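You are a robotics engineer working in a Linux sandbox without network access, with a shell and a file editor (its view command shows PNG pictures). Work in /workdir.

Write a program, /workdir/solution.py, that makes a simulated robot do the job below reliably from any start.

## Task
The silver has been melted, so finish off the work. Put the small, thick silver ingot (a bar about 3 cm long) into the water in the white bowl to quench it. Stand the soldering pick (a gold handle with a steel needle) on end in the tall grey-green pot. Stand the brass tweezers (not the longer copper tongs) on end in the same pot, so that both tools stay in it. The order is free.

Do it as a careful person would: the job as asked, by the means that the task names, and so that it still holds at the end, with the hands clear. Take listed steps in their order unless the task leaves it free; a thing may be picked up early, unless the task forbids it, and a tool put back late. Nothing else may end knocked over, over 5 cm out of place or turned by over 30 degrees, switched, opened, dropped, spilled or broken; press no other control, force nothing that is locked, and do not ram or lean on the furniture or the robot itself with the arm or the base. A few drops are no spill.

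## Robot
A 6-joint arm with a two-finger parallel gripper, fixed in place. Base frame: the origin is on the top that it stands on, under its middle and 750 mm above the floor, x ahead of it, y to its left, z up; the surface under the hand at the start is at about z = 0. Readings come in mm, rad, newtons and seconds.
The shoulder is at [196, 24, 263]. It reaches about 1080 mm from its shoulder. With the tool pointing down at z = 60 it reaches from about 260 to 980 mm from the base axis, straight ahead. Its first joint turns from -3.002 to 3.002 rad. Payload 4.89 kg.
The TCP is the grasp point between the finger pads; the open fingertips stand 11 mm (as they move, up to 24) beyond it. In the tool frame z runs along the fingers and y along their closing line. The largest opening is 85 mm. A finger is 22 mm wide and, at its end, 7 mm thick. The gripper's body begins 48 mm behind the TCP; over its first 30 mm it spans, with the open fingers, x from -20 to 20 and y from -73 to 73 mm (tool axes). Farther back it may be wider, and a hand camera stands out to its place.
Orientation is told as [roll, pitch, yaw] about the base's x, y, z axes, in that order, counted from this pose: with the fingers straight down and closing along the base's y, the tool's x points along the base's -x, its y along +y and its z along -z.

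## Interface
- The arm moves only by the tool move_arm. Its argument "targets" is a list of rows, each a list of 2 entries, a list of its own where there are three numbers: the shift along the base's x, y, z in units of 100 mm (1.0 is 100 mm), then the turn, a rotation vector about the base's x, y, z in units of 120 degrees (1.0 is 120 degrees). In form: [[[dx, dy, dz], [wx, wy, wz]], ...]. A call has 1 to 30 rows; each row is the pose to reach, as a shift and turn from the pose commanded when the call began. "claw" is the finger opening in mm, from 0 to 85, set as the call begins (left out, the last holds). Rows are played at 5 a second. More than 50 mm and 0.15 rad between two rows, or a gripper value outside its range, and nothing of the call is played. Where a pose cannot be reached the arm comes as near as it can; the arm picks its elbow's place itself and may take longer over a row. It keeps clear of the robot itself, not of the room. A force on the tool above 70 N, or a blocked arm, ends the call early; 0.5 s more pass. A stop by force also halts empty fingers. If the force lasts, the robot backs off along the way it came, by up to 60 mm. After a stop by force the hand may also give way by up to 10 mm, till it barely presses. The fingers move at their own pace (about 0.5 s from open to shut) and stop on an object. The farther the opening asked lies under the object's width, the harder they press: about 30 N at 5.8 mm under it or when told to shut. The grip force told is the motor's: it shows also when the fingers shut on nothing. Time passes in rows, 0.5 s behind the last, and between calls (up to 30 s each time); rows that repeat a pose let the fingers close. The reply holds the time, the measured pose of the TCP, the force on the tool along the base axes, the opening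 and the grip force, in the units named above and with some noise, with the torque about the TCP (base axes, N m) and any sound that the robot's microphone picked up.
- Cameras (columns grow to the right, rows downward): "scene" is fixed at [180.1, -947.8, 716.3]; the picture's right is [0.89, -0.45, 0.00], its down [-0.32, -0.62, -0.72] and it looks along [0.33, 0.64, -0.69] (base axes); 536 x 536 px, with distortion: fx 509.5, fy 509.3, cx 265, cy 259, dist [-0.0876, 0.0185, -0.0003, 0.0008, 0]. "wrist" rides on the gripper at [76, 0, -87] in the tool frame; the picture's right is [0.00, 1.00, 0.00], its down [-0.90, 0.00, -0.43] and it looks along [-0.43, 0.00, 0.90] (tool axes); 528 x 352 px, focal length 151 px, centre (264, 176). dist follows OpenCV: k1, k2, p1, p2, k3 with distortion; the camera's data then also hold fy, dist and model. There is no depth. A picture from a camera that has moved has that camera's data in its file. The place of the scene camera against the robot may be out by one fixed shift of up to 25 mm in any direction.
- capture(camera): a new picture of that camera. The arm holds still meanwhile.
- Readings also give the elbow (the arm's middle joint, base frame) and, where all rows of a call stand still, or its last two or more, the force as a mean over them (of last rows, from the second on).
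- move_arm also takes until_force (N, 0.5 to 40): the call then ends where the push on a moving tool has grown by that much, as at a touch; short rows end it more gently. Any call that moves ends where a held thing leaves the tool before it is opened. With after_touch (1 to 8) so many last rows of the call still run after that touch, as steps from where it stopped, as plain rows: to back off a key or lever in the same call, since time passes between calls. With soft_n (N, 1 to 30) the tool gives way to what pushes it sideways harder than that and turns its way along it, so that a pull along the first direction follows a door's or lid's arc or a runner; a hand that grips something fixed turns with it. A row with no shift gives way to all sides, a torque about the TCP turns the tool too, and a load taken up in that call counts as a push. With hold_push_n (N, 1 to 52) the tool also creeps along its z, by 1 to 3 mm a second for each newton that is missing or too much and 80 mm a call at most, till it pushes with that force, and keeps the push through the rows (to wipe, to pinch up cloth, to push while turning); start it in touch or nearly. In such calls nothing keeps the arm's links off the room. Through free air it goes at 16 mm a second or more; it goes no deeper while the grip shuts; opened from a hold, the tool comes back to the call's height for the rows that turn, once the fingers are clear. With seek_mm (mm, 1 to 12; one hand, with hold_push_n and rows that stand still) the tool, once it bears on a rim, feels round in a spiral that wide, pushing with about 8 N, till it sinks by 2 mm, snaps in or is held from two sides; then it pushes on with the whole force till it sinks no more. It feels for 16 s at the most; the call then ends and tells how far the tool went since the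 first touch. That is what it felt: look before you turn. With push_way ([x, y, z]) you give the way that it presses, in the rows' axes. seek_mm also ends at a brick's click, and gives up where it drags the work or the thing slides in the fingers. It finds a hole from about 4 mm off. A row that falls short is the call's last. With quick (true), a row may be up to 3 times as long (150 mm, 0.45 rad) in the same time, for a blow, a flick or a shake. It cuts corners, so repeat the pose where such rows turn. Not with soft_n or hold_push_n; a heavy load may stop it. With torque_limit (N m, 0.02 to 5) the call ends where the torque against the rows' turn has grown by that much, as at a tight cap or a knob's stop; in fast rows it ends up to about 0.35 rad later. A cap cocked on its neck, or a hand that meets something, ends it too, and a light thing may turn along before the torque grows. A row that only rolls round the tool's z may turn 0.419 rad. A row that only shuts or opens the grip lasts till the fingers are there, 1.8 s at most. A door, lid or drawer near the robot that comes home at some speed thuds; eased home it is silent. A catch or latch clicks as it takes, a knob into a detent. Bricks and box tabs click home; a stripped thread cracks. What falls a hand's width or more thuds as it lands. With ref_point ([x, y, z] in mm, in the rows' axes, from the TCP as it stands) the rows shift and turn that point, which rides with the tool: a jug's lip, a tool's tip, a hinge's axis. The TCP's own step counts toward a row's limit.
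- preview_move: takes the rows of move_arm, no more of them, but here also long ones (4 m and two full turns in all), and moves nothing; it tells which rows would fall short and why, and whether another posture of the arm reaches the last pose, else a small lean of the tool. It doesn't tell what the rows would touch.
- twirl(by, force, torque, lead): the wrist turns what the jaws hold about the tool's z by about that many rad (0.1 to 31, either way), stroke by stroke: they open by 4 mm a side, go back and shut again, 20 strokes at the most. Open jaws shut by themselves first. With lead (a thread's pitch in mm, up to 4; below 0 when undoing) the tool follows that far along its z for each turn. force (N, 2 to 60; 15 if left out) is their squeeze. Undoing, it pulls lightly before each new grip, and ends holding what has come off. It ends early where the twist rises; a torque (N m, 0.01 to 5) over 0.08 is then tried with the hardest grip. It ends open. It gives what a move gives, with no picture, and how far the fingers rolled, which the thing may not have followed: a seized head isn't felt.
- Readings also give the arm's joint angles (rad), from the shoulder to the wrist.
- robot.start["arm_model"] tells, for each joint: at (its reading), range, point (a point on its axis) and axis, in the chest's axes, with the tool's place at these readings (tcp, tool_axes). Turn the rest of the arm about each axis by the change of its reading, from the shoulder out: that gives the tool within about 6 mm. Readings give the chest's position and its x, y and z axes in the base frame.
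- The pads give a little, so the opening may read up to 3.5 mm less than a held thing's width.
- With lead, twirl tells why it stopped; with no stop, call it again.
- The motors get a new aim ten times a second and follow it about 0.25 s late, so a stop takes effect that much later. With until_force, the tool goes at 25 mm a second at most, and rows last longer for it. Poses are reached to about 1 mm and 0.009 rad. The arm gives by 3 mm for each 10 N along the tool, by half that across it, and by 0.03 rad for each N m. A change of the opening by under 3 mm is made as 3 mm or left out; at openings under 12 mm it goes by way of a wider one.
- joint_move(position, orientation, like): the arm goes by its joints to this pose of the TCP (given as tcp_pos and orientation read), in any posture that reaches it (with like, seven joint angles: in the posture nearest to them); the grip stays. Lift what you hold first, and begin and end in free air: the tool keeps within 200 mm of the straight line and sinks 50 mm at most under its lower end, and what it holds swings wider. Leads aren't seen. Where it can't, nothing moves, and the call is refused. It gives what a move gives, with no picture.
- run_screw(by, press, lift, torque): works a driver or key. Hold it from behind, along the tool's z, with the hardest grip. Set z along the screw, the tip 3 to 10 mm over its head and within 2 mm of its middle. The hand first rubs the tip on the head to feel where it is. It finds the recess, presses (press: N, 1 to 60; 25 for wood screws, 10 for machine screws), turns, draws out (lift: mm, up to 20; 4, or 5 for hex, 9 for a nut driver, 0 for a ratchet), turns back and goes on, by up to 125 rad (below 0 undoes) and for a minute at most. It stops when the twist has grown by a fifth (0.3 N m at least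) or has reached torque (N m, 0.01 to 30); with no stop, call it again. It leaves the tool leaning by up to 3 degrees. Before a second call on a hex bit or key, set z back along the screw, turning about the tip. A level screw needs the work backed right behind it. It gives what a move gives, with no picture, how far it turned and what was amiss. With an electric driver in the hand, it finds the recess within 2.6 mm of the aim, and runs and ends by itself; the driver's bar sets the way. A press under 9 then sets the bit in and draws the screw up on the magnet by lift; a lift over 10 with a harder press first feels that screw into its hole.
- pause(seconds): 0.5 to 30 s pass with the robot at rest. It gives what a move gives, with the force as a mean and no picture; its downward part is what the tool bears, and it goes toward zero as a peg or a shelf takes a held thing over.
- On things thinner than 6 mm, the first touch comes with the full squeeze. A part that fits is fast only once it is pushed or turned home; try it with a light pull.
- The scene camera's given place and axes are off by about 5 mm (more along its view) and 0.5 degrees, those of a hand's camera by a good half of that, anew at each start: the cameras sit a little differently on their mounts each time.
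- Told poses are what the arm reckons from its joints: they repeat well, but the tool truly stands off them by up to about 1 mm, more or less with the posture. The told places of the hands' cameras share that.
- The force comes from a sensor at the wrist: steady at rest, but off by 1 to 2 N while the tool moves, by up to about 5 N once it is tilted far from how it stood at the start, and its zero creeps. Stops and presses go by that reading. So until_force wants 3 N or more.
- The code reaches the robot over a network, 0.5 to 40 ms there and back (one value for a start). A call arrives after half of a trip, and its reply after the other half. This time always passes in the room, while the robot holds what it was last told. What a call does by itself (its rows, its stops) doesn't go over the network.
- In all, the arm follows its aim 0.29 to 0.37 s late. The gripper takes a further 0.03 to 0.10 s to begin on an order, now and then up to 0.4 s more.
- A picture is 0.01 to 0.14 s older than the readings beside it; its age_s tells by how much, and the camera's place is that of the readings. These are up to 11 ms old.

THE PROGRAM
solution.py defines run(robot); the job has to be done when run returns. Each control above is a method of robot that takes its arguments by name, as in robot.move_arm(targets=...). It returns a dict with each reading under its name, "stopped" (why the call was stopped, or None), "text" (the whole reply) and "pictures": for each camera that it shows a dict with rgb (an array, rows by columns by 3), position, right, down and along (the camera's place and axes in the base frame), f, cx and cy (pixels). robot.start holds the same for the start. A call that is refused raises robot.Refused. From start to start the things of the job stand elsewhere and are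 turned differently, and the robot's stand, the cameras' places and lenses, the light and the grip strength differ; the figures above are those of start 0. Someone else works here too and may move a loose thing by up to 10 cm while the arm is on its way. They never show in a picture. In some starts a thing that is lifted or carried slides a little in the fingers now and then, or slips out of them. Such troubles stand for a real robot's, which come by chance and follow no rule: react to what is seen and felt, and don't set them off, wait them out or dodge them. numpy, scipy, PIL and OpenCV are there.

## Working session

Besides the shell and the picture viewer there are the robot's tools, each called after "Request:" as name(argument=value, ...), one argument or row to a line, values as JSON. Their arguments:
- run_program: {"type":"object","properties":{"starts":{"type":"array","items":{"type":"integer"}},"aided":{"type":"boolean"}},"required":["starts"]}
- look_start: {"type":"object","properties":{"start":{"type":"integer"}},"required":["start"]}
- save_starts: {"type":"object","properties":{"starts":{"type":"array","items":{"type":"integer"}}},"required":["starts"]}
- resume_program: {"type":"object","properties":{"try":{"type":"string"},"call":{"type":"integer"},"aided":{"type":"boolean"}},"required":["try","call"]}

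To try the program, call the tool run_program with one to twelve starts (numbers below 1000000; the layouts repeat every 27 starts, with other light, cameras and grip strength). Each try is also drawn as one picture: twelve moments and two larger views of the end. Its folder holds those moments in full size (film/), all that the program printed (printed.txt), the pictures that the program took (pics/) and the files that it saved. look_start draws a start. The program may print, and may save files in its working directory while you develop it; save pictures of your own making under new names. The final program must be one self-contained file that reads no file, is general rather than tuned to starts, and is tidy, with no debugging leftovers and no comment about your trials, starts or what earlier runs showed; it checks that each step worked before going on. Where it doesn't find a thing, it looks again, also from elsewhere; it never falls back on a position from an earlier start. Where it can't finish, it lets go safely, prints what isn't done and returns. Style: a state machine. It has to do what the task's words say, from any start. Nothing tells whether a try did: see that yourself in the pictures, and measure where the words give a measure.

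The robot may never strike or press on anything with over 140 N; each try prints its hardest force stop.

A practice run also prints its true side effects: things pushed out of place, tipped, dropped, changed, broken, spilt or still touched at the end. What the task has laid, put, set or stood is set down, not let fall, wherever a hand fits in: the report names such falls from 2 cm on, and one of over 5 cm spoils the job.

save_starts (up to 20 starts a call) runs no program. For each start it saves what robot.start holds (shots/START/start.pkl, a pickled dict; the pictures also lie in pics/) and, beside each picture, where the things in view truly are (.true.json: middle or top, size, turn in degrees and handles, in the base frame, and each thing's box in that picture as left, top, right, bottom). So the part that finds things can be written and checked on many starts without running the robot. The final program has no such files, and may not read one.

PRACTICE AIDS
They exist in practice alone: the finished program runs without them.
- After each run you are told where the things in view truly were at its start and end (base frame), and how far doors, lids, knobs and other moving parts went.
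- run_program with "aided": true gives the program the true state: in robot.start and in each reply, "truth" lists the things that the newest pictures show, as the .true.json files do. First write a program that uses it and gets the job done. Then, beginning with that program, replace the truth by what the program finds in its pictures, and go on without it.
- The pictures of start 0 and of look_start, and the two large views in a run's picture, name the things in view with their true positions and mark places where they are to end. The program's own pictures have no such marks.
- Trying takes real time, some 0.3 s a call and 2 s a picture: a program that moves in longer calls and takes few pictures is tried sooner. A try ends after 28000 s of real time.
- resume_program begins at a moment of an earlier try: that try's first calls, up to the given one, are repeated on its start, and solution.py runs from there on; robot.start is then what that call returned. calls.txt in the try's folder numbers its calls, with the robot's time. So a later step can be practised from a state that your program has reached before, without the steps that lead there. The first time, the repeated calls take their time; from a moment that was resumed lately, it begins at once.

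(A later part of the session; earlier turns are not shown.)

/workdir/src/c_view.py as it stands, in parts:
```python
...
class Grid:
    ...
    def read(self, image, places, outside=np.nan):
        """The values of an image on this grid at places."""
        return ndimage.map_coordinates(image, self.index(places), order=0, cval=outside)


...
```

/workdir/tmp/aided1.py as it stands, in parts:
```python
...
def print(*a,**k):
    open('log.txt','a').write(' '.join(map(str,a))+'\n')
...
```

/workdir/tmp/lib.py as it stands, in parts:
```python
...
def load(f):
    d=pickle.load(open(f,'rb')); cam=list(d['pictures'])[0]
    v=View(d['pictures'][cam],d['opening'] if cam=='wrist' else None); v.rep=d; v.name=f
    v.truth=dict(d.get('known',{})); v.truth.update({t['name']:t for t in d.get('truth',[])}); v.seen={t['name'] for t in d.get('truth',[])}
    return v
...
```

```bash
cd /workdir; cat src/d_find.py
```

```text
# ---------------------------------------------------------------- finding things

@dataclass(frozen=True)
class Sighting:
    """A thing's middle, at the height at which it was matched, and how well it matched (0 to 1)."""
    place: np.ndarray
    yaw: float
    score: float
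    look: tuple = None


def traits(views, grid, z):
    """Maps of colour traits on the level z, as the mean of the views; NaN where none of them sees."""
    places, total, count = grid.places(z), 0.0, 0.0
    for view in views:
        colours, seen = view.sample(places)
        red, green, blue = np.moveaxis(np.log(colours + 10.0), -1, 0)
        light, gold = (red + green + blue) / 3, (red + green) / 2 - blue
        streaks = sum(weight * np.abs(trait - cv2.GaussianBlur(trait, None, 2.5 / grid.pitch))
                      for trait, weight in ((light, 1.0), (gold, 1.5)))
        total = total + np.array([light, gold, green - red, streaks]) * seen
        count = count + seen.astype(np.float32)
    light, gold, green, streaks = np.where(count > 0, total / np.maximum(count, 1), np.nan)
    return {"light": light, "gold": gold, "green": green, "streaks": np.sqrt(streaks),
            "lustre": gold + 0.25 * light, "silver": 0.3 * light - 0.8 * gold + 0.5 * green}


def standing_out(trait, grid):
    """A trait less its median over the surroundings; 0 where it isn't seen."""
    seen = np.isfinite(trait)
    if not seen.any():
        return np.zeros(trait.shape, np.float32)
    filled = trait[tuple(ndimage.distance_transform_edt(~seen, return_distances=False, return_indices=True))]
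    filled = filled - np.median(filled)
    levels = np.clip(np.round(128 + 100 * filled), 0, 255).astype(np.uint8)
    background = (cv2.medianBlur(levels, 2 * int(20 / grid.pitch) + 1) - 128.0) / 100
    return ((filled - background) * seen).astype(np.float32)


def peaks(scores, grid, radius):
    """Rows and columns of the highest local maxima within a radius of the grid's middle."""
    scores = scores * (np.linalg.norm(grid.places()[..., :2] - grid.middle[:2], axis=-1) <= radius)
    rows, columns = np.nonzero((scores == ndimage.maximum_filter(scores, int(28 / grid.pitch) + 1)) & (scores > 0.3))
    return [(rows[i], columns[i]) for i in np.argsort(-scores[rows, columns])[:40]]


@dataclass(frozen=True)
class Stroke:
    """A trait's pattern on a bar, as stations (along, inner, outer, strength): between the inner
    and the outer distance from the bar's axis, the trait stands out by that strength."""
    trait: str
    weight: float
    margin: float
    stations: tuple

    @functools.cache
    def pattern(self, pitch):
        """The pattern as an image of mean 0, and the columns from the bar's middle to the image's."""
        along, inner, outer, strength = np.array(self.stations, float).T
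        offset = round(along[[0, -1]].mean() / pitch)
        window = Grid(spot((offset * pitch, 0)), 0.0, np.ptp(along) + 2 * self.margin, 25.0, pitch)
        u, v = window.places()[..., 0], np.abs(window.places()[..., 1])
        inside = np.minimum(np.interp(u, along, outer) - v, v - np.interp(u, along, inner))
        image = np.interp(u, along, strength, 0, 0) * np.clip(0.5 + inside / pitch, 0, 1)
        image = cv2.GaussianBlur(image.astype(np.float32), None, 1.2 / pitch)
        return image - image.mean(), offset

    def scores(self, maps, grid):
        """How well the pattern fits, for a bar along the columns with its middle at each cell."""
        pattern, offset = self.pattern(grid.pitch)
        limit, size = 1.6 * max(abs(station[3]) for station in self.stations), pattern.shape[::-1]
        image = np.roll(np.clip(maps[self.trait], -limit, limit), -offset, axis=1)
        match = cv2.filter2D(image, -1, pattern / pattern.size)
        energy = cv2.blur(image * image, size) - cv2.blur(image, size) ** 2
        gain = np.clip(match / pattern.var(), 0.6, 1.5)
        return 2 * gain * match / (energy + gain * gain * pattern.var())


@dataclass(frozen=True)
class Bar:
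    """A thing to be picked up. Its yaw points to the pick's needle or the tweezers' tips."""
    name: str
    length: float
    levels: tuple           # heights at which to search, the likeliest first
    looks: tuple            # one tuple of strokes for each way that it can lie
    tints: tuple            # (trait, least, most): how far it stands out from its ground
    least_score: float
    sure_score: float

    @property
    def step(self):
        return rad(6 if self.length > 100 else 15)

    def outline(self, sighting):
        along, across = heading(sighting.yaw) * self.length, heading(sighting.yaw + rad(90)) * 12
        return np.array([sighting.place + u * along + v * across
                         for u in np.linspace(-0.35, 0.25, 7) for v in (-1, 0, 1)])

    def overlap(self, one, other):
        offset = one.place - other.place
        return (abs(offset @ heading(other.yaw + rad(90))) < 12 and abs(offset @ heading(other.yaw)) < 0.6 * self.length
                and (self.length < 100 or abs(math.sin(one.yaw - other.yaw)) < 0.35))

    def fits(self, views, grid, z, looks, turns, keep=True):
        """For each cell: the best score of the looks when turned against the grid, its turn and its look."""
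        maps = traits(views, grid, z)
        for trait, _, most in self.tints:
            keep = keep & ~ndimage.binary_dilation(standing_out(maps[trait], grid) > most + 0.12,
                                                   iterations=round(2.0 / grid.pitch))
        maps = {name: standing_out(maps[name], grid) * keep for name in {stroke.trait for stroke in sum(looks, ())}}
        size, middle = grid.shape[::-1], (grid.shape[1] // 2, grid.shape[0] // 2)
        best = np.zeros((3,) + grid.shape, np.float32)
        for turn in turns:
            warp = cv2.getRotationMatrix2D(middle, math.degrees(turn), 1.0)
            turned = {name: cv2.warpAffine(image, warp, size) for name, image in maps.items()}
            for number, look in enumerate(looks):
                scores = sum(stroke.weight * stroke.scores(turned, grid) for stroke in look)
                scores = cv2.warpAffine(scores, warp, size, flags=cv2.INTER_LINEAR | cv2.WARP_INVERSE_MAP)
                better = scores > best[0]
                best[0][better], best[1][better], best[2][better] = scores[better], turn, number
        return best

    def candidates(self, views, middle, radius, z, scan=None):
        size = 2 * radius + self.length + 30
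        grid = Grid(middle, 0.0, size, size, 2.0)
        keep = True if scan is None else ~(np.abs(scan.heights_towards(grid.places(z)) - z) > 35)
        looks = [(replace(look[0], weight=1.0),) for look in self.looks]
        scores, turns, _ = self.fits(views, grid, z, looks, np.arange(0, 2 * math.pi, self.step), keep)
        return [Sighting(grid.place(*cell, z), turns[cell], scores[cell]) for cell in peaks(scores, grid, radius)]

    def refine(self, views, rough):
        """The best fit near a rough sighting, with the bar either way round."""
        slack, z = 0.3 * self.length, rough.place[2]
        grid = Grid(rough.place, rough.yaw, self.length + 2 * slack + 40, 60.0, 0.7)
        turns = np.linspace(-0.7, 0.7, 13) * self.step
        scores, turns, looks = self.fits(views, grid, z, self.looks, np.r_[turns, turns + math.pi])
        across, along = np.abs(np.indices(grid.shape) - np.array(grid.shape)[:, None, None] // 2) * grid.pitch
        cell = np.unravel_index(np.argmax(scores * (across <= 10) * (along <= slack)), grid.shape)
        found = Sighting(grid.place(*cell, z), wrap(rough.yaw + turns[cell]), 0.0, self.looks[int(looks[cell])])
        return replace(found, score=scores[cell] * self.likelihood(views, found))

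    def likelihood(self, views, sighting):
        """0 for the wrong tint; less than 1 for what has unlike grounds on its two sides, as an edge has."""
        grid = Grid(sighting.place - 0.15 * self.length * heading(sighting.yaw), sighting.yaw,
                    0.65 * self.length, 60.0, 1.0)
        maps = traits(views, grid, sighting.place[2])
        for trait, least, most in self.tints:
            ridge = ndimage.uniform_filter(standing_out(maps[trait], grid), (3, 5))[25:36].max(axis=0)
            if not ridge.any() or not least <= np.median(ridge[ridge != 0]) <= most:
                return 0.0
        steps = (maps["light"][10:18] - maps["light"][43:51]).ravel()
        step = abs(np.median(steps[np.isfinite(steps)])) if np.isfinite(steps).any() else 0.0
        return 1.0 - 0.25 * np.clip((step - 0.3) / 0.4, 0, 1) * (self.length > 100)


@dataclass(frozen=True)
class Vessel:
    """A round vessel, known by its rim. Each cue (trait, radius, other radius, scale) says that all
    the way round the trait is stronger at the one radius than at the other."""
    name: str
    radius: float
    height: float
    cues: tuple
    least_score: float
    sure_score: float

    @property
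    def levels(self):
        return (self.height,)

    def outline(self, sighting):
        return sighting.place + (self.radius - 2) * np.array([heading(rad(turn)) for turn in range(0, 360, 15)])

    def overlap(self, one, other):
        return apart(one.place, other.place) < self.radius

    def scores(self, views, middle, radius, pitch):
        size = 2 * (radius + self.radius + 15)
        grid = Grid(middle, 0.0, size, size, pitch)
        maps = {name: cv2.GaussianBlur(trait, None, 1.0 / pitch)
                for name, trait in traits(views, grid, self.height).items()}
        total, seen = 0.0, 0.0
        for turn in range(0, 360, 10):
            way = heading(rad(turn))[1::-1] / pitch
            for trait, one, other, scale in self.cues:
                first, second = (np.roll(maps[trait], np.round(-way * r).astype(int), (0, 1)) for r in (one, other))
                total = total + np.nan_to_num((first - second) / (np.abs(first - second) + scale))
                seen = seen + np.isfinite(first - second)
        return grid, total / np.maximum(seen, 0.7 * 36 * len(self.cues))

    def candidates(self, views, middle, radius, z, scan=None):
        grid, scores = self.scores(views, middle, radius, 2.0)
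        return [Sighting(grid.place(*cell, z), 0.0, scores[cell]) for cell in peaks(scores, grid, radius)]

    def refine(self, views, rough):
        grid, scores = self.scores(views, rough.place, 8.0, 0.5)
        cells = peaks(scores, grid, 8.0)
        return Sighting(grid.place(*cells[0], self.height), 0.0, scores[cells[0]]) if cells else replace(rough, score=0.0)


def sightings(thing, views, middle, radius, z, scan=None):
    """Fits of a thing round a place, the best first. A scan's heights weed out look-alikes."""
    roughs = []
    for rough in thing.candidates(views, middle, radius, z, scan):
        if scan is not None:
            rough = on_its_top(rough, scan) if thing is INGOT else at_its_level(thing, rough, scan)
        if rough and len(roughs) < 6 and not any(thing.overlap(rough, other) for other in roughs):
            roughs.append(rough)
    return sorted((thing.refine(views, rough) for rough in roughs), key=lambda sighting: -sighting.score)


def at_its_level(thing, rough, scan):
    """The sighting, if most of what was measured there stands as high as the thing should."""
    misses = np.abs(scan.heights_towards(thing.outline(rough)) - rough.place[2])
    return rough if np.sum(misses < 17) > max(5, 3 * np.sum(misses >= 17)) else None


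def on_its_top(rough, scan):
    """A small thing's sighting moved to the measured height of its top; None if it is no bump."""
    ring = np.array([heading(rough.yaw) * math.cos(turn) * 27 + heading(rough.yaw + rad(90)) * math.sin(turn) * 20
                     for turn in np.arange(24) * rad(15)])
    top, around = (scan.heights_towards(rough.place + ring * scale) for scale in (0.2, 1.0))
    top, around = top[np.isfinite(top)], around[np.isfinite(around)]
    if min(len(top), len(around)) < 8 or np.median(top) - np.percentile(around, 65) < 3.5:
        return None
    return replace(rough, place=scan.views[0].slide(rough.place, max(np.median(top), 12.0)))


ON_EDGE = (Stroke("gold", 0.6, 12, ((-67, -1, 1.5, 0.13), (-25, -1, 2.5, 0.17), (0, 1, 4.5, 0.23),
                                    (25, 2, 6, 0.13), (67, 3.5, 6, 0.05))),
           Stroke("streaks", 0.4, 12, ((-67, -1, 2.5, 0.25), (0, -1, 6, 0.28), (67, 2, 7, 0.18))))
LYING_FLAT = (Stroke("gold", 0.6, 12, ((-67, -1, 4.5, 0.26), (5, -1, 6, 0.28), (35, -1, 4, 0.2), (67, -1, 1, 0.1))),
              Stroke("streaks", 0.4, 12, ((-67, 1, 7, 0.22), (5, 2, 8, 0.2), (35, 0, 6, 0.15), (67, -1, 2.5, 0.15))))
HANDLE_AND_NEEDLE = (Stroke("gold", 0.85, 15, ((-83, -1, 4, 0.6), (35, -1, 4, 0.7), (42, -1, 3, 0.2))),
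                     Stroke("streaks", 0.1, 0, ((49, -1, 2, 0.12), (81, -1, 2, 0.12))),
                     Stroke("light", 0.05, 0, ((-83, -1, 4, -0.6), (-10, -1, 4, -0.4), (0, -1, 4, 0.0),
                                               (42, -1, 4, 0.1))))
LYING_BLOCK = (Stroke("silver", 1.0, 6, ((-15, -1, 7, 0.3), (15, -1, 7, 0.3))),)
STANDING_BLOCK = (Stroke("silver", 0.85, 8, ((-7, -1, 6.5, 0.3), (7, -1, 6.5, 0.3))),)

INGOT = Bar("silver ingot", 30.0, (22.0, 70.0), (LYING_BLOCK, STANDING_BLOCK), (("green", -0.05, 0.3), ("light", 0.0, 9.0)), 0.62, 0.8)
TWEEZERS = Bar("brass tweezers", 134.0, (5.0, 35.0, 75.0), (ON_EDGE, LYING_FLAT), (("lustre", -0.03, 0.25),), 0.48, 0.66)
PICK = Bar("soldering pick", 166.0, (4.0, 35.0, 75.0), (HANDLE_AND_NEEDLE,), (("lustre", 0.23, 9.0),), 0.55, 0.7)
POT = Vessel("grey-green pot", 29.0, 85.0, (("light", 27, 21, 0.3), ("green", 17, 36, 0.08), ("green", 26, 34, 0.05)), 0.5, 0.6)
BOWL = Vessel("white bowl", 52.0, 46.0, (("light", 49, 55, 0.15), ("light", 48, 35, 0.2), ("green", 44, 58, 0.04)), 0.42, 0.55)
```

```bash
cd /workdir; cat src/dev.py src/collect.py; cat tmp/lib.py; cat tmp/aided1.py
```

```text
import pickle, time
def log(*a):
    open('log.txt','a').write(' '.join(str(np.round(x,2) if isinstance(x,(float,np.ndarray)) else x) for x in a)+'\n')
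class Rec:
    def __init__(s,robot): s.r=robot; s.n=0; s.truth={}; s.note(robot.start)
    def note(s,rep):
        for t in rep.get('truth',[]): s.truth[t['name']]=t
    def snap(s,arm,tag,cam='wrist'):
        rep=s.r.capture(camera=cam); s.note(rep); d=dict(rep)
        d.update(tool_p=np.array(arm.reading['tcp_pos']),tool_R=Rotation.from_euler('xyz',arm.reading['orientation']).as_matrix()@tool_axes(0,0),opening=arm.opening,t=arm.reading['t'],known=dict(s.truth))
        pickle.dump(d,open(f'c{s.n:02d}_{cam}_{tag}.pkl','wb')); s.n+=1
        return rep
    def C(s,n): return np.array(s.truth[n]['centre'],float)
rng=np.random.default_rng(int(time.time()*1000)%100000)
NAMES=['silver ingot','quench bowl','soldering pick','brush pot','brass tweezers']
def run(robot):
    a=Arm(robot); r=Rec(robot); x0=r.C('silver ingot')[0]-480
    def go(pose,z=200,**k):
        w=a.chain.reachable(pose)
        if w is None: log('unreachable',pose); return False
        z=max(z,w.place[2])
        ok=a.move(a.pose.at_height(max(z,a.pose.place[2])) if a.pose.place[2]<z else a.pose,w.at_height(z),w,**k)
        if not ok: log('short',a.reading['stopped'])
        return ok
    def scan(xy,h,tag,yaw=None):
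        if yaw is None: yaw=a.pose.yaw if rng.random()<0.5 else rng.uniform(-3.5,1)
        for pull in (1,.95,.9,.85,.8):
            for dy in (0,.6,-.6,1.2,-1.2,2,-2,3):
                p=a.chain.reachable(Pose.putting(CAMERA,spot(np.array(xy[:2])*pull,h),yaw+dy,rad(8)))
                if p and all(a.chain.solve(q) is not None for q in (p.shifted(p.axes[:,1]*45),p.shifted(heading(p.yaw)*-45))): break
                p=None
            if p: break
        go(p,claw=85); a.move(p); r.snap(a,tag+'0')
        q=p.shifted(p.axes[:,1]*45); a.move(q,q); r.snap(a,tag+'1')
        q=p.shifted(heading(p.yaw)*-45); a.move(q,q); r.snap(a,tag+'2')
        return p
    def near_tall(p,d):
        return apart(p,r.C('brush pot'))<d or apart(p,(575+x0,-365))<d+20
    def tool_views(name,sgn,back):
        t=r.truth[name]; c=r.C(name)
        if c[2]>8 or c[2]<0: return
        for s in (1,-1):
            d=heading(rad(t['yaw'])+rng.normal(0,.04))*sgn*s; g=c-d*back+rng.normal(0,2,3)*[1,1,0]
            p=Pose.putting(np.array([-11,0,24.]),spot(g,40),math.atan2(d[1],d[0])+math.pi,rad(rng.choice([35,35,20,0])))
            if near_tall(p.to_base([0,0,-70]),125): p=p.shifted(UP*70)
            if apart(p.place,(575+x0,-365))<170: continue
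            if go(p,claw=36): a.move(a.pose); r.snap(a,'pre_'+name.split()[1])
    def ingot_views():
        c=r.C('silver ingot')
        if c[2]<0 or apart(c,(575+x0,-365))<150: return
        p=Pose(c+rng.normal(0,3,3)*[1,1,0]+UP*100,rad(r.truth['silver ingot']['yaw'])+rng.normal(0,.08)+math.pi*rng.integers(2),0)
        if go(p,claw=26):
            r.snap(a,'ipre0')
            if not near_tall(c,100): a.move(a.pose.shifted(-UP*45)); r.snap(a,'ipre1')
    def scatter(name):
        t=r.truth[name]; c=r.C(name)
        if near_tall(c,100): return
        g=c+heading(rad(t['yaw']))*{'silver ingot':0,'soldering pick':-20,'brass tweezers':-40}[name]
        z=c[2]+20.5 if name=='silver ingot' else 25.2
        if not go(Pose(spot(g,z+30),rad(t['yaw']),0),claw=22): return
        a.move(a.pose.at_height(z),step=10); a.grip(0); log(name,a.opening)
        for _ in range(500):
            q=np.array([rng.uniform(310,640)+x0,rng.uniform(-620,-370)])
            if not near_tall(q,120) and apart(q,r.C('quench bowl'))>(70 if name=='silver ingot' else 110) and apart(q,(480+x0,-640))>60 and all(apart(q,r.C(n))>50 for n in NAMES): break
        else: q=c
        gentle=rng.random()<0.6; go(Pose(spot(q,(z-(20 if name=='silver ingot' else 0))+(3 if gentle else rng.uniform(10,90))),rng.uniform(-3,3),0 if gentle else rad(rng.uniform(-15,15)))); a.grip(30); a.move(a.pose.at_height(215))
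    mid=np.mean([r.C(n) for n in NAMES],axis=0)
    mid=mid+rng.normal(0,40,3); p=scan(mid,360,'high',-2.4); scan(mid,360,'high',p.yaw+math.pi)
    for rnd in range(2):
        scan(r.C('silver ingot')+rng.normal(0,15,3),280,'si'); ingot_views()
        scan(r.C('brass tweezers')+rng.normal(0,15,3),280,'st'); tool_views('brass tweezers',1,50); tool_views('soldering pick',-1,22)
        scan(r.C('brush pot' if rnd else 'quench bowl')+rng.normal(0,15,3),280,'sp')
        if rnd==0:
            for n in ('silver ingot','soldering pick','brass tweezers'): scatter(n)
            scan(mid+rng.normal(0,50,3),360,'high'); scan(r.C('soldering pick')+rng.normal(0,15,3),280,'sk')
import glob,pickle,sys,os,time
src=''.join(open(f).read() for f in sorted(glob.glob('/workdir/src/[a-z]_*.py')))
exec(compile(src,'src','exec'),globals())
def load(f):
    d=pickle.load(open(f,'rb')); cam=list(d['pictures'])[0]
    v=View(d['pictures'][cam],d['opening'] if cam=='wrist' else None); v.rep=d; v.name=f
    v.truth=dict(d.get('known',{})); v.truth.update({t['name']:t for t in d.get('truth',[])}); v.seen={t['name'] for t in d.get('truth',[])}
    return v
def u8(a,lo,hi): return np.clip((a-lo)/(hi-lo)*255,0,255).astype(np.uint8)
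def grey(a,lo,hi): return cv2.cvtColor(u8(a,lo,hi),cv2.COLOR_GRAY2BGR)
def heat(a,lo,hi):
    im=cv2.applyColorMap(u8(np.nan_to_num(a,nan=lo),lo,hi),cv2.COLORMAP_TURBO); im[~np.isfinite(a)]=0; return im
def bgr(c): return np.ascontiguousarray(np.clip(c,0,255).astype(np.uint8)[...,::-1])
def montage(ims,cols,out='/workdir/tmp/a.png',sc=1):
    ims=[cv2.resize(i,None,fx=sc,fy=sc,interpolation=cv2.INTER_NEAREST if sc>1 else cv2.INTER_AREA) for i in ims]
    H=max(i.shape[0] for i in ims)+2; W=max(i.shape[1] for i in ims)+2
    ims=[cv2.copyMakeBorder(i,0,H-i.shape[0],0,W-i.shape[1],0) for i in ims]
    while len(ims)%cols: ims.append(np.zeros_like(ims[0]))
    cv2.imwrite(out,np.vstack([np.hstack(ims[i:i+cols]) for i in range(0,len(ims),cols)])); print('written')
def label(im,t): cv2.putText(im,t,(3,12),0,0.42,(0,255,255),1); return im
def triple(f):
    n=int(os.path.basename(f)[1:3]); return [load(glob.glob(os.path.dirname(f)+f'/c{n+k:02d}*')[0]) for k in range(3)]
def scan(f):
    c=f'/workdir/tmp/cache/{f.replace("/","_")}.npy'; vs=triple(f); s=Scan.__new__(Scan)
    if os.path.exists(c): s.views=vs; s.grid=Grid(vs[0].eye,0.0,900.,900.,2.0); s.heights=np.load(c)
    else: s.__init__(vs); np.save(c,s.heights.astype(np.float32))
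    return s
import math, pickle, time
import numpy as np
from scipy.spatial.transform import Rotation as Rot
rad=math.radians
def print(*a,**k):
    open('log.txt','a').write(' '.join(map(str,a))+'\n')
R0=np.diag([-1.,1.,-1.]); UP=np.array([0,0,1.])
def frame(yaw,pitch): return Rot.from_euler('yz',[pitch,yaw]).as_matrix()@R0
def wrap(a): return (a+math.pi)%(2*math.pi)-math.pi
def heading(a): return np.array([math.cos(a),math.sin(a),0.])
def tip(opening): return 24-13*(opening/85)**2.2
class Arm:
    def __init__(s,robot):
        s.r=robot; s.n=0; s.take(robot.start); s.yaw=robot.start['orientation'][2]; s.sync(); s.truth={}
        s.note(robot.start)
    def note(s,rep):
        for t in rep.get('truth',[]): s.truth[t['name']]=t
    def take(s,rep):
        s.rep=rep
        s.mp=np.array(rep['tcp_pos'],float); s.mR=Rot.from_euler('xyz',rep['orientation']).as_matrix()@R0
        return rep
    def sync(s):
        s.p=s.mp.copy(); s.R=s.mR.copy()
        s.yaw+=wrap(math.atan2(-s.R[0,1],s.R[1,1])-s.yaw); s.pitch=math.atan2(s.R[2,0],-s.R[2,2])
    def unwrap(s,yaw,p):
        q1=math.atan2(p[1],p[0]-60)-0.25
        return q1+wrap(yaw-q1)
    def go(s,p,yaw=None,pitch=None,step=40,astep=0.13,hold=0,**kw):
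        p=np.array(p,float); yaw=s.yaw if yaw is None else s.unwrap(yaw,p); pitch=s.pitch if pitch is None else pitch
        p0,y0,t0=s.p.copy(),s.yaw,s.pitch
        n=max(1,math.ceil(max(np.linalg.norm(p-p0)/step,math.hypot(yaw-y0,pitch-t0)/astep)))
        W=[(p0+(p-p0)*k/n,y0+(yaw-y0)*k/n,t0+(pitch-t0)*k/n) for k in range(1,n+1)]; W+=[W[-1]]*hold
        while W:
            part,W=W[:20],W[20:]
            rows=[[((a-s.p)/100).tolist(),(Rot.from_matrix(frame(b,c)@s.R.T).as_rotvec()/rad(120)).tolist()] for a,b,c in part]
            rep=s.take(s.r.move_arm(targets=rows,**kw))
            extra=[l for l in rep['text'].split('\n') if not l.startswith(('t:','tcp_pos','orientation','ft_force','moment','opening','gripper_force','joint','elbow','chest')) and 'as was asked' not in l]
            if extra: print('EXTRA',rep['t'],extra,rep['stopped'],list(rep))
            s.p,s.yaw,s.pitch=part[-1]; s.R=frame(s.yaw,s.pitch)
            if rep['stopped'] or 'out of reach' in rep['text']:
                print('STOP',[l for l in rep['text'].split('\n') if l.startswith(('out of','stopped','sound','heard','joint angles'))] if 'as was asked' not in rep['text'] else '',end=' '); s.sync(); break
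        return rep
    def snap(s,cam='wrist',tag=''):
        rep=s.r.capture(camera=cam); s.note(rep)
        d=dict(rep); d['tool_p']=s.mp; d['tool_R']=s.mR; d['opening']=s.rep['opening']; d['t']=s.rep['t']
        pickle.dump(d,open(f'c{s.n:02d}_{cam}_{tag}.pkl','wb')); s.n+=1
        return rep
    def say(s,tag):
        r=s.rep; print(tag,r['t'],r['tcp_pos'],r['orientation'],'F',r['ft_force'],'M',r['moment'],'op',r['opening'],r['gripper_force'],r['joint angles'])
rng=np.random.default_rng(int(time.time()*1000)%100000)
NAMES=['silver ingot','quench bowl','soldering pick','brush pot','brass tweezers']
last={}
def snap(a,tag,cam='wrist'):
    rep=a.snap(cam,tag)
    for t in rep['truth']:
        n=t['name']
        if n in NAMES or n=='charcoal block':
            cur=(t['centre'],t.get('yaw'),t.get('tilt'))
            if n in last and (np.linalg.norm(np.subtract(cur[0],last[n][0]))>1.9):
                loc=a.mR.T@(np.array(cur[0])-a.mp)
                print(f"  {tag} t={a.rep['t']} op={a.rep['opening']} {n}: {cur} inhand {np.round(loc)}")
            last[n]=cur
    return rep
def C(a,n): return np.array(a.truth[n]['centre'],float)
def look(a,xy,h,yaw,tag,pitch=rad(25.5),**kw):
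    R=frame(yaw,pitch); a.go(np.array([xy[0],xy[1],h])-R@np.array([76,0,-87.]),yaw,pitch,**kw); return snap(a,tag)
def tool(a,name,sgn,back,reach,off):
    for attempt in range(3):
        A=rad(35)
        a.go([a.p[0],a.p[1],max(a.p[2],210)])
        for k in range(4):
            t=a.truth[name]; c=C(a,name); d=heading(rad(t['yaw']))*sgn
            g=c-d*back; yaw=math.atan2(d[1],d[0])+math.pi
            R=frame(yaw,A); corner=np.array([-11.,0,24.])
            p=np.array([g[0],g[1],0])-R@corner
            if k==0:
                a.go([p[0],p[1],210],yaw,A,claw=20)
                look(a,c+rng.normal(0,10,3),230,yaw+rng.normal(0,.05),'near')
            a.go(p+[0,0,40],yaw,A); snap(a,'pre')
            if np.linalg.norm(C(a,name)-c)<3: break
        a.go(p+[0,0,8])
        a.go(p+[0,0,-5],step=2,until_force=4)
        a.go(a.p+[0,0,1.0],hold=1)
        a.go(a.p,claw=0,hold=4); snap(a,'shut'); print(name,'shut',a.rep['opening'],a.rep['gripper_force'],a.rep['tcp_pos'])
        low=a.mR.T@(np.array([g[0],g[1],c[2]])+d*reach-a.mp)
        a.go(a.p+[0,0,30],step=10); snap(a,'lift')
        a.go([a.p[0],a.p[1],200]); snap(a,'up')
        if a.rep['opening']<1: print('LOST',a.rep['text'][-200:]); look(a,c,300,a.yaw,'lost'); snap(a,'lost','scene'); continue
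        for k in range(3):
            pot=C(a,'brush pot'); lam=rad(12)
            torch=np.array([a.x0+95,-365,0]); v=torch-pot; az=math.atan2(v[1],v[0]); az=min(az,rad(75))
            yaw=az; pitch=A-math.pi/2+lam; R=frame(yaw,pitch); h=heading(az); ax=UP*math.cos(lam)+h*math.sin(lam)
            foot=np.array([pot[0],pot[1],4])-h*8+np.cross(UP,h)*off
            a.go(foot+ax*125-R@low,yaw,pitch); snap(a,'over')
            if np.linalg.norm(C(a,'brush pot')-pot)<3: break
        if a.rep['opening']<1: print('LOST',a.rep['text'][-200:]); look(a,(c+pot)/2,330,a.yaw,'lost'); snap(a,'lost','scene'); continue
        a.go(foot+ax*95-R@low,step=20); snap(a,'mouth')
        a.go(foot+ax*25-R@low,step=10,until_force=4)
        if not a.rep['stopped']: a.go(foot-ax*25-R@low,step=3,until_force=3.5)
        print('low end',np.round(a.mp+a.mR@low),a.rep['opening']); snap(a,'floor')
        a.go(a.p+ax*1.0,hold=1)
        a.go(a.p,claw=30,hold=5)
        a.go(a.p-a.R[:,2]*60,step=20); snap(a,'away')
        a.go([a.p[0],a.p[1],230],pitch=rad(25))
        look(a,pot-h*20,310,yaw,'top'); look(a,pot+np.cross(UP,h)*70,310,yaw,'side')
        return
def run(robot):
    a=Arm(robot); a.x0=C(a,'silver ingot')[0]
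    for n in NAMES: last[n]=(a.truth[n]['centre'],0,0)
    a.go(a.p,claw=0)
    mid=np.mean([C(a,n) for n in NAMES],axis=0)
    y=rng.uniform(-2.5,0.5)
    for k,o in enumerate([(-110,0),(0,90),(110,0),(0,-90)]):
        look(a,mid[:2]+o,350,y,'survey',claw=85 if k==0 else 85)
    snap(a,'survey','scene')
    for attempt in range(3):
        ing=C(a,'silver ingot')
        look(a,ing+rng.normal(0,12,3),260,rng.uniform(-1.5,0),'ing')
        for k in range(3):
            ing=C(a,'silver ingot'); yaw=rad(a.truth['silver ingot']['yaw'])
            a.go([ing[0],ing[1],120],yaw,0,claw=24); a.go([ing[0],ing[1],ing[2]+55]); snap(a,'ipre')
            if np.linalg.norm(C(a,'silver ingot')-ing)<3: break
        a.go(ing+[0,0,20.5],step=15); a.go(a.p,claw=0,hold=4); snap(a,'ishut')
        a.go([ing[0],ing[1],120],step=20); snap(a,'ilift')
        for k in range(3):
            bowl=C(a,'quench bowl')
            a.go([bowl[0],bowl[1],120]); snap(a,'iover')
            if np.linalg.norm(C(a,'quench bowl')-bowl)<3: break
        if a.rep['opening']<1: print('LOST',a.rep['text'][-200:]); a.go(a.p+[0,0,80]); look(a,(ing+bowl)/2,300,a.yaw,'lost'); snap(a,'lost','scene'); continue
        a.go([bowl[0],bowl[1],50],step=15)
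        a.go([bowl[0],bowl[1],20],step=2,until_force=3.5); snap(a,'ifloor')
        a.go(a.p+[0,0,1],hold=1); a.go(a.p,claw=26,hold=3)
        a.go([bowl[0],bowl[1],110],step=15); snap(a,'idone'); a.go(a.p+[0,0,90]); look(a,bowl,280,a.yaw,'bowl')
        break
    tool(a,'brass tweezers',1,50,117,8)
    tool(a,'soldering pick',-1,22,105,-10)
    snap(a,'end','scene')
```

View /workdir/start0/pics/000_scene.png

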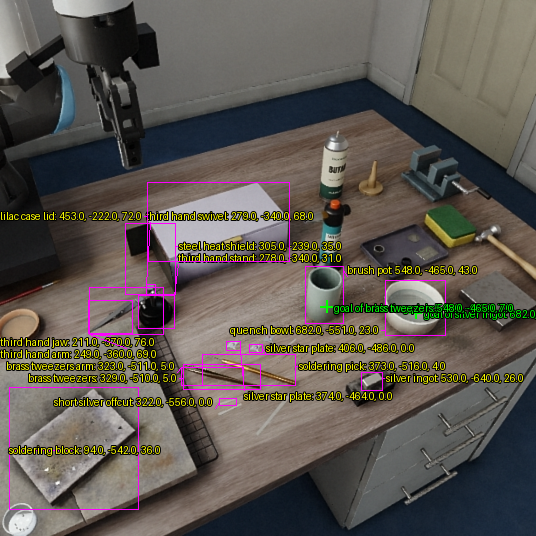

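```bash
cd /workdir; ls runs/006_start14 runs/006_start14/film; cat runs/006_start14/log.txt | cut -c1-220; cat runs/006_start14/printed.txt; cat shots/0/*.true.json | python3 -c "
import sys,json
d=sys.stdin.read()
print(d[:200])"; ls shots/0 shots/0/pics; cat tmp/ev.py
```

```text
runs/006_start14:
c00_wrist_survey.pkl
c01_wrist_survey.pkl
c02_wrist_survey.pkl
c03_wrist_survey.pkl
c04_scene_survey.pkl
c05_wrist_ing.pkl
c06_wrist_ipre.pkl
c07_wrist_ishut.pkl
c08_wrist_ilift.pkl
c09_wrist_iover.pkl
c10_wrist_ifloor.pkl
c11_wrist_idone.pkl
c12_wrist_bowl.pkl
c13_wrist_near.pkl
c14_wrist_pre.pkl
c15_wrist_shut.pkl
c16_wrist_lift.pkl
c17_wrist_up.pkl
c18_wrist_over.pkl
c19_wrist_mouth.pkl
c20_wrist_floor.pkl
c21_wrist_away.pkl
c22_wrist_top.pkl
c23_wrist_side.pkl
c24_wrist_near.pkl
c25_wrist_pre.pkl
c26_wrist_shut.pkl
c27_wrist_lift.pkl
c28_wrist_up.pkl
c29_wrist_lost.pkl
c30_scene_lost.pkl
c31_wrist_near.pkl
c32_wrist_pre.pkl
c33_wrist_shut.pkl
c34_wrist_lift.pkl
c35_wrist_up.pkl
c36_wrist_lost.pkl
c37_scene_lost.pkl
c38_wrist_near.pkl
c39_wrist_pre.pkl
c40_wrist_shut.pkl
c41_wrist_lift.pkl
c42_wrist_up.pkl
c43_wrist_lost.pkl
c44_scene_lost.pkl
c45_scene_end.pkl
calls.txt
film
film.png
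log.txt
pics
printed.txt
solution.py

runs/006_start14/film:
00_0s.png
01_10s.png
02_22s.png
03_33s.png
04_45s.png
05_58s.png
06_78s.png
07_87s.png
08_98s.png
09_106s.png
10_113s.png
11_113s.png
EXTRA 1.3 ['mean force: [0.02, 0.0, 0.03]'] None ['stopped', 'text', 't', 'tcp_pos', 'orientation', 'ft_force', 'mean force', 'moment', 'opening', 'gripper_force', 'joint angles', 'elbow', "joints allow a turn about the 
EXTRA 13.0 ['out of reach, approached as far as the arm can: row 5 (row 5: joint 3 at its end (1 is at the shoulder); short by 21.0 mm and 0.087 rad)'] None ['stopped', 'text', 't', 'tcp_pos', 'orientation', 'ft_force', 
STOP ['joint angles: [-1.019, 1.374, 0.0, 0.019, 1.031, 1.824, -0.583]', 'out of reach, approached as far as the arm can: row 5 (row 5: joint 3 at its end (1 is at the shoulder); short by 21.0 mm and 0.087 rad)']
EXTRA 18.7 ['mean force: [0.18, 0.08, 0.38]'] None ['stopped', 'text', 't', 'tcp_pos', 'orientation', 'ft_force', 'mean force', 'moment', 'opening', 'gripper_force', 'joint angles', 'elbow', "joints allow a turn about th
  ilift t=20.1 op=13.9 silver ingot: ([530.0, -640.0, 99.0], 0.0, 0) inhand [ 0. -0. 21.]
  iover t=21.6 op=13.9 silver ingot: ([566.0, -520.0, 100.0], 0.0, 0) inhand [ 0. -0. 20.]
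STOP 
  ifloor t=26.2 op=13.9 silver ingot: ([566.0, -520.0, 11.0], 0.0, 0) inhand [ 0.  0. 20.]
EXTRA 28.9 ['mean force: [0.14, 0.03, 0.1]'] None ['stopped', 'text', 't', 'tcp_pos', 'orientation', 'ft_force', 'mean force', 'moment', 'opening', 'gripper_force', 'joint angles', 'elbow', "joints allow a turn about the
STOP 
EXTRA 44.7 ['mean force: [0.33, -1.58, -0.15]'] None ['stopped', 'text', 't', 'tcp_pos', 'orientation', 'ft_force', 'mean force', 'moment', 'opening', 'gripper_force', 'joint angles', 'elbow', "joints allow a turn about 
brass tweezers shut 2.5 18.7 [368.2, -547.8, 27.4]
  lift t=46.0 op=2.5 brass tweezers: ([330.0, -509.0, 35.0], 136.0, 1) inhand [32.  1. 49.]
  up t=47.5 op=2.5 brass tweezers: ([330.0, -509.0, 178.0], 136.0, 1) inhand [32.  1. 49.]
  over t=50.9 op=2.5 brass tweezers: ([404.0, -392.0, 192.0], -168.0, 78) inhand [32.  1. 49.]
  mouth t=52.0 op=2.5 brass tweezers: ([397.0, -393.0, 163.0], -168.0, 78) inhand [32.  2. 49.]
STOP 
low end [ 365. -400.    4.] 2.5
  floor t=58.2 op=2.5 brass tweezers: ([377.0, -397.0, 69.0], -169.0, 77) inhand [33.  1. 49.]
EXTRA 61.3 ['mean force: [0.54, -1.05, 2.35]'] None ['stopped', 'text', 't', 'tcp_pos', 'orientation', 'ft_force', 'mean force', 'moment', 'opening', 'gripper_force', 'joint angles', 'elbow', "joints allow a turn about t
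  away t=62.5 op=30.1 brass tweezers: ([381.0, -407.0, 64.0], 175.0, 62) inhand [ 35.  -9. 115.]
STOP 
EXTRA 83.3 ['mean force: [-0.2, 0.37, 1.59]'] None ['stopped', 'text', 't', 'tcp_pos', 'orientation', 'ft_force', 'mean force', 'moment', 'opening', 'gripper_force', 'joint angles', 'elbow', "joints allow a turn about th
  shut t=83.3 op=0.0 brush pot: ([374.0, -404.0, 43.0], 92.0, 0) inhand [-48. -80. -29.]
  shut t=83.3 op=0.0 brass tweezers: ([382.0, -404.0, 63.0], 176.0, 62) inhand [-33. -85. -42.]
soldering pick shut 0.0 20.2 [354.2, -499.4, 46.7]
LOST  1.269, 2.635]
elbow: [86.1, -110.9, 672.8]
joints allow a turn about the tool's z of: [0.349, -5.585]
chest position: [0.2, 0.0, 262.9]
chest axes: [[1.0, 0.0, 0.0], [0.0, 1.0, 0.0], [0.0, 0.0, 1.0]]
STOP 
EXTRA 96.3 ['mean force: [0.03, 0.78, 1.16]'] None ['stopped', 'text', 't', 'tcp_pos', 'orientation', 'ft_force', 'mean force', 'moment', 'opening', 'gripper_force', 'joint angles', 'elbow', "joints allow a turn about th
  shut t=96.3 op=0.0 brush pot: ([375.0, -402.0, 43.0], 92.0, 0) inhand [-48. -82. -31.]
  shut t=96.3 op=0.0 brass tweezers: ([382.0, -402.0, 63.0], 176.0, 62) inhand [-33. -87. -45.]
soldering pick shut 0.0 19.9 [353.8, -499.3, 45.1]
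LOST  1.267, 2.635]
elbow: [86.2, -111.0, 672.0]
joints allow a turn about the tool's z of: [0.349, -5.585]
chest position: [0.2, 0.0, 262.9]
chest axes: [[1.0, 0.0, 0.0], [0.0, 1.0, 0.0], [0.0, 0.0, 1.0]]
STOP 
EXTRA 109.3 ['mean force: [0.01, 0.48, 1.27]'] None ['stopped', 'text', 't', 'tcp_pos', 'orientation', 'ft_force', 'mean force', 'moment', 'opening', 'gripper_force', 'joint angles', 'elbow', "joints allow a turn about t
soldering pick shut 0.0 19.4 [353.6, -498.4, 44.4]
LOST  1.269, 2.642]
elbow: [86.0, -110.2, 672.9]
joints allow a turn about the tool's z of: [0.349, -5.585]
chest position: [0.2, 0.0, 262.9]
chest axes: [[1.0, 0.0, 0.0], [0.0, 1.0, 0.0], [0.0, 0.0, 1.0]]

shots/0:
pics
start.pkl

shots/0/pics:
000_scene.json
000_scene.png
000_scene.true.json
000_wrist.json
000_wrist.png
000_wrist.true.json
exec(open('/workdir/tmp/lib.py').read())
from multiprocessing import Pool
cv2.setNumThreads(1)
M={'i':INGOT,'p':PICK,'t':TWEEZERS,'o':POT,'b':BOWL}[sys.argv[1]]; R=float(sys.argv[2]); N={'o':'brush pot','b':'quench bowl'}.get(sys.argv[1],M.name); V=isinstance(M,Vessel)
def one(f):
    sc=scan(f) if f.endswith('0.pkl') and 'ipre' not in f else None
    vs=sc.views if sc else [load(f)]; v=vs[0]
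    if N not in v.truth: return
    T=v.truth[N]; c=np.array(T['centre']); z=c[2]+6 if M is INGOT else M.levels[0]
    due=N in v.seen and c[2]<(30 if M is INGOT else 50 if V else 14) and not (R>200 and sc and apart(c,v.eye)>R-50)
    if not due and not (R>200 and sc): return
    if due: due=np.mean([x.sample(M.outline(Sighting(spot(c,z),rad(T['yaw']),0))[None])[1] for x in vs],axis=(0,1)).clip(0,.34).mean()>(.2 if V else .31)
    t0=time.time()
    if R==0: C=[M.refine(vs,Sighting(spot(c,z)+[2,2,0],rad(T['yaw'])+.02,0))]
    else: C=sightings(M,vs,spot(v.eye) if R>200 and sc else c,R,M.levels[0],sc)
    dt=time.time()-t0
    d=heading(rad(T['yaw'])); n=np.cross(UP,d); hit=None; false=[]; tol=50 if 'scene' in f else 12
    for s in C:
        e=s.place-c; da=math.degrees(wrap(s.yaw-rad(T['yaw'])))*(not V); da2=(da+90)%180-90
        if abs(e@n)<tol and abs(e@d)<(tol if M is INGOT or V else 60) and abs(da2)<20:
            hit=hit or (s.score,e@d,e@n,da if M is not INGOT else da2,s.place[2]-z)
        else: false.append(s)
    fs=f'{false[0].score:.2f}@{false[0].place[0]:.0f},{false[0].place[1]:.0f},{false[0].place[2]:.0f}' if false else '-'
    return f,hit,false[0].score if false else 0,fs,dt,T,due
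with Pool(2) as p: res=[r for r in p.map(one,sys.argv[3:]) if r]
H=np.array([r[1] for r in res if r[1] and r[6]]); F=np.array([r[2] for r in res]); k=0
for f,hit,fsc,fs,dt,T,due in res:
    if (due and (not hit or hit[0]<max(fsc+0.05,M.least_score) or ('scene' not in f and (abs(hit[1])>12 or abs(hit[2])>8 or abs(hit[3])>6)))) or (not due and fsc>M.least_score and not(hit and hit[0]>fsc)):
        k+=1
        if k<=int(os.environ.get('N',14)): print(f[5:-4].replace('_wrist',''),'due' if due else 'off',hit and ' '.join(f'{x:.2f}' for x in hit),fs,T['centre'],T['tilt'])
print(N,len(res),'n; listed',k,'due',sum(r[6] for r in res),'hits',len(H),'score pct',np.percentile(H[:,0],[0,10,50,100]).round(2),'false pct',np.percentile(F,[50,90,100]).round(2),'med',np.median(H[:,1:5],0).round(1),'mad',np.median(abs(H[:,1:5]-np.median(H[:,1:5],0)),0).round(1),'t',np.mean([r[4] for r in res]).round(2))cat: 'shots/0/*.true.json': No such file or directory
```

```bash
cd /workdir; python3 - <<'E'
import json,glob,pickle,numpy as np
for k in range(27):
    T={}
    for c in ('scene','wrist'):
        d=json.load(open(f'shots/{k}/pics/000_{c}.true.json'))
        d=d if isinstance(d,list) else d.get('things',d)
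        for t in d: T[t['name']]=t
    x0=T['silver ingot']['centre'][0]-480
    s=pickle.load(open(f'shots/{k}/start.pkl','rb'))
    print(k,x0,[ (n.split()[1],np.round(np.array(T[n]['centre'])-[x0,0,0]).astype(int).tolist()[:2]) for n in ('brush pot','quench bowl') if n in T],s['tcp_pos'],np.round(s['pictures']['scene']['position']))
for n,t in T.items(): print({k:v for k,v in t.items() if k!='box'})
print(s.keys()); print(s['text'])
E
```

```text
0 50.0 [('pot', [498, -465]), ('bowl', [632, -551])] [269.2, -410.3, 400.0] [ 180. -948.  716.]
1 0.0 [('pot', [493, -474]), ('bowl', [653, -627])] [587.4, -247.7, 302.6] [ 909. -460.  808.]
2 -50.0 [('pot', [363, -339]), ('bowl', [517, -482])] [122.5, -451.0, 345.5] [ 860. -312.  717.]
3 0.0 [('pot', [436, -355]), ('bowl', [501, -500])] [397.7, -294.8, 381.8] [ 216. -880.  765.]
4 50.0 [('pot', [447, -557]), ('bowl', [608, -576])] [288.4, -347.0, 315.0] [  32. -851.  701.]
5 0.0 [('pot', [429, -499]), ('bowl', [548, -534])] [542.1, -154.1, 329.9] [ -13. -584.  815.]
6 0.0 [('pot', [487, -468]), ('bowl', [609, -560])] [418.0, -432.6, 344.8] [632.  -2. 745.]
7 0.0 [('pot', [456, -416]), ('bowl', [648, -563])] [41.1, -453.0, 345.0] [  269. -1051.   711.]
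8 0.0 [('pot', [316, -380]), ('bowl', [632, -636])] [227.3, -541.8, 309.5] [1023. -772.  658.]
9 0.0 [('pot', [419, -433]), ('bowl', [624, -640])] [39.3, -641.9, 343.0] [  398. -1061.   767.]
10 -50.0 [('pot', [440, -395]), ('bowl', [620, -624])] [302.2, -343.0, 370.4] [  180. -1050.   622.]
11 0.0 [('pot', [460, -445]), ('bowl', [613, -613])] [41.6, -471.4, 395.4] [  460. -1109.   661.]
12 0.0 [('pot', [489, -479]), ('bowl', [654, -634])] [106.9, -447.0, 302.7] [683. -75. 807.]
13 50.0 [('pot', [504, -457]), ('bowl', [616, -653])] [460.6, -153.2, 330.4] [  56. -906.  691.]
14 50.0 [('pot', [324, -407]), ('bowl', [516, -520])] [-16.3, -608.1, 385.1] [ 792. -852.  742.]
15 -50.0 [('pot', [382, -389]), ('bowl', [655, -583])] [-101.3, -769.1, 297.1] [1395. -571.  818.]
16 0.0 [('pot', [421, -560]), ('bowl', [560, -538])] [6.6, -511.3, 341.2] [ 451. -997.  767.]
17 -50.0 [('pot', [375, -388]), ('bowl', [606, -580])] [559.0, -124.8, 336.9] [-110. -336.  820.]
18 0.0 [('pot', [324, -352]), ('bowl', [562, -534])] [151.9, -582.2, 366.7] [ 891. -356.  800.]
19 100.0 [('pot', [454, -363]), ('bowl', [605, -549])] [523.7, -19.3, 299.6] [ 756. -715.  848.]
20 -50.0 [('pot', [606, -450]), ('bowl', [609, -559])] [457.6, -244.6, 301.6] [  46. -970.  629.]
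21 0.0 [('pot', [467, -401]), ('bowl', [606, -573])] [190.6, -507.0, 354.4] [ 836. -378.  809.]
22 0.0 [('pot', [486, -511]), ('bowl', [631, -549])] [94.5, -581.2, 368.6] [ 420. -980.  806.]
23 0.0 [('pot', [445, -524]), ('bowl', [611, -584])] [495.9, -110.1, 342.1] [ 816. -759.  735.]
24 0.0 [('pot', [510, -461]), ('bowl', [607, -637])] [445.7, -423.0, 399.9] [ 983. -227.  606.]
25 0.0 [('pot', [389, -349]), ('bowl', [652, -565])] [436.1, -157.5, 368.4] [ 272. -970.  710.]
26 0.0 [('pot', [372, -392]), ('bowl', [631, -546])] [495.3, -377.5, 393.6] [  450. -1030.   664.]
{'name': 'silver ingot', 'centre': [480.0, -640.0, 26.0], 'size': [30.0, 14.0, 12.0], 'yaw': 0.0, 'tilt': 0, 'foot_top_z': [20.0, 32.0]}
{'name': 'quench bowl', 'centre': [631.0, -546.0, 23.0], 'size': [104.0, 101.0, 46.0], 'yaw': -160.0, 'tilt': 0, 'foot_top_z': [0.0, 46.0]}
{'name': 'soldering pick', 'centre': [323.0, -516.0, 4.0], 'size': [166.0, 8.0, 8.0], 'yaw': 133.0, 'tilt': 0, 'foot_top_z': [0.0, 8.0]}
{'name': 'brush pot', 'centre': [372.0, -392.0, 43.0], 'size': [58.0, 58.0, 85.0], 'yaw': 57.0, 'tilt': 0, 'foot_top_z': [0.0, 85.0]}
{'name': 'brass tweezers', 'centre': [279.0, -510.0, 5.0], 'size': [134.0, 6.0, 10.0], 'yaw': 136.0, 'tilt': 0, 'foot_top_z': [0.0, 10.0]}
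{'name': 'torch igniter button', 'centre': [575.0, -365.0, 147.0], 'handles': [[575.0, -365.0, 152.0]], 'moves': 'slides', 'axis': [0.0, 0.0, -1.0], 'now': -0.0, 'shut_open': [0.0, 5.0]}
{'name': 'torch gas knob', 'centre': [600.0, -365.0, 125.0], 'handles': [[601.0, -365.0, 125.0]], 'moves': 'turns', 'axis': [1.0, 0.0, 0.0], 'pivot': [594.0, -365.0, 125.0], 'now': 0.0, 'shut_open': [0.0, 120.0]}
{'name': 'butane blowtorch', 'centre': [559.0, -365.0, 72.0], 'size': [93.0, 62.0, 143.0], 'yaw': 0.0, 'tilt': 0, 'foot_top_z': [0.0, 143.0]}
{'name': 'lilac case lid', 'centre': [403.0, -222.0, 72.0], 'handles': [[403.0, -298.0, 73.0]], 'moves': 'turns', 'axis': [-1.0, 0.0, 0.0], 'pivot': [403.0, -153.0, 68.0], 'now': -0.0, 'shut_open': [0.0, 105.0]}
{'name': 'lilac case', 'centre': [403.0, -222.0, 34.0], 'size': [249.0, 136.0, 68.0], 'yaw': 0.0, 'tilt': 0, 'foot_top_z': [0.0, 68.0]}
{'name': 'silver star plate', 'centre': [385.0, -480.0, 0.0], 'size': [27.0, 21.0, 1.0], 'yaw': 0.0, 'tilt': 0, 'foot_top_z': [0.0, 1.0]}
{'name': 'thin silver offcut', 'centre': [414.0, -503.0, 0.0], 'size': [26.0, 11.0, 0.0], 'yaw': 0.0, 'tilt': 0, 'foot_top_z': [0.0, 0.0]}
{'name': 'third hand swivel', 'centre': [229.0, -340.0, 68.0], 'moves': 'turns', 'axis': [0.0, 0.0, 1.0], 'pivot': [228.0, -340.0, 66.0], 'now': 0.0, 'shut_open': [-80.0, 80.0]}
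{'name': 'wide silver ring', 'centre': [680.0, -390.0, 10.0], 'size': [21.0, 21.0, 12.0], 'yaw': 0.0, 'tilt': 0, 'foot_top_z': [4.0, 16.0]}
{'name': 'butane can', 'centre': [700.0, -180.0, 83.0], 'size': [52.0, 52.0, 166.0], 'yaw': 0.0, 'tilt': 0, 'foot_top_z': [0.0, 166.0]}
{'name': 'short silver wire', 'centre': [399.0, -517.0, 0.0], 'size': [54.0, 24.0, 1.0], 'yaw': 0.0, 'tilt': 0, 'foot_top_z': [0.0, 1.0]}
dict_keys(['stopped', 'text', 't', 'tcp_pos', 'orientation', 'ft_force', 'moment', 'opening', 'gripper_force', 'joint angles', 'elbow', 'chest position', 'chest axes', 'pictures', 'arm_model'])
t: 0.0
tcp_pos: [495.3, -377.5, 393.6]
orientation: [0.0, 0.0, 0.0]
ft_force: [0.0, 0.0, 0.0]
moment: [0.0, 0.0, 0.0]
opening: 85.1
gripper_force: 0.1
joint angles: [-0.949, 0.168, 0.0, 1.522, 1.689, 1.571, -0.949]
elbow: [106.7, -54.2, 682.0]
chest position: [-0.0, 0.0, 263.1]
chest axes: [[1.0, 0.0, 0.0], [0.0, 1.0, 0.0], [0.0, 0.0, 1.0]]
```

```bash
cd /workdir; export OMP_NUM_THREADS=1 OPENBLAS_NUM_THREADS=1; ls runs/008_start21; python3 tmp/ev.py o 0 runs/00[56]*/c*_wrist_over.pkl;  python3 tmp/ev.py b 0 runs/00[56]*/c*_wrist_iover.pkl; python3 tmp/ev.py o 100 runs/00[56]*/c*_wrist_over.pkl;  python3 tmp/ev.py b 100 runs/00[56]*/c*_wrist_iover.pkl
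```

```text
c00_wrist_high0.pkl
c01_wrist_high1.pkl
c02_wrist_high2.pkl
c03_wrist_high0.pkl
c04_wrist_high1.pkl
c05_wrist_high2.pkl
c06_wrist_si0.pkl
c07_wrist_si1.pkl
c08_wrist_si2.pkl
c09_wrist_ipre0.pkl
c10_wrist_ipre1.pkl
c11_wrist_st0.pkl
c12_wrist_st1.pkl
c13_wrist_st2.pkl
c14_wrist_pre_tweezers.pkl
c15_wrist_pre_tweezers.pkl
c16_wrist_pre_pick.pkl
c17_wrist_pre_pick.pkl
c18_wrist_sp0.pkl
c19_wrist_sp1.pkl
c20_wrist_sp2.pkl
c21_wrist_high0.pkl
c22_wrist_high1.pkl
c23_wrist_high2.pkl
c24_wrist_sk0.pkl
c25_wrist_sk1.pkl
c26_wrist_sk2.pkl
c27_wrist_si0.pkl
c28_wrist_si1.pkl
c29_wrist_si2.pkl
c30_wrist_ipre0.pkl
c31_wrist_ipre1.pkl
c32_wrist_st0.pkl
c33_wrist_st1.pkl
c34_wrist_st2.pkl
c35_wrist_pre_pick.pkl
c36_wrist_pre_pick.pkl
c37_wrist_sp0.pkl
c38_wrist_sp1.pkl
c39_wrist_sp2.pkl
calls.txt
film
film.png
log.txt
pics
printed.txt
solution.py
brush pot 31 n; listed 0 due 31 hits 31 score pct [0.62 0.72 0.76 0.8 ] false pct [0. 0. 0.] med [0.9 0.1 0.  0. ] mad [2.2 1.2 0.  0. ] t 0.07
quench bowl 16 n; listed 0 due 16 hits 16 score pct [0.55 0.6  0.72 0.79] false pct [0. 0. 0.] med [0.3 0.6 0.  0. ] mad [2.1 3.1 0.  0. ] t 0.12
005_start5/c18_over due 0.74 0.56 9.81 -0.00 0.00 - [429.0, -499.0, 43.0] 1
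005_start5/c29_over due 0.75 0.72 8.70 -0.00 0.00 - [429.0, -499.0, 43.0] 1
brush pot 31 n; listed 2 due 31 hits 31 score pct [0.71 0.74 0.76 0.8 ] false pct [0.   0.34 0.39] med [0.8 0.1 0.  0. ] mad [2.2 1.2 0.  0. ] t 0.11
005_start5/c09_iover due 0.73 0.06 9.19 -0.00 0.00 - [548.0, -534.0, 23.0] 0
quench bowl 16 n; listed 1 due 16 hits 16 score pct [0.55 0.6  0.73 0.79] false pct [0. 0. 0.] med [0.3 0.6 0.  0. ] mad [2.1 3.1 0.  0. ] t 0.14
```

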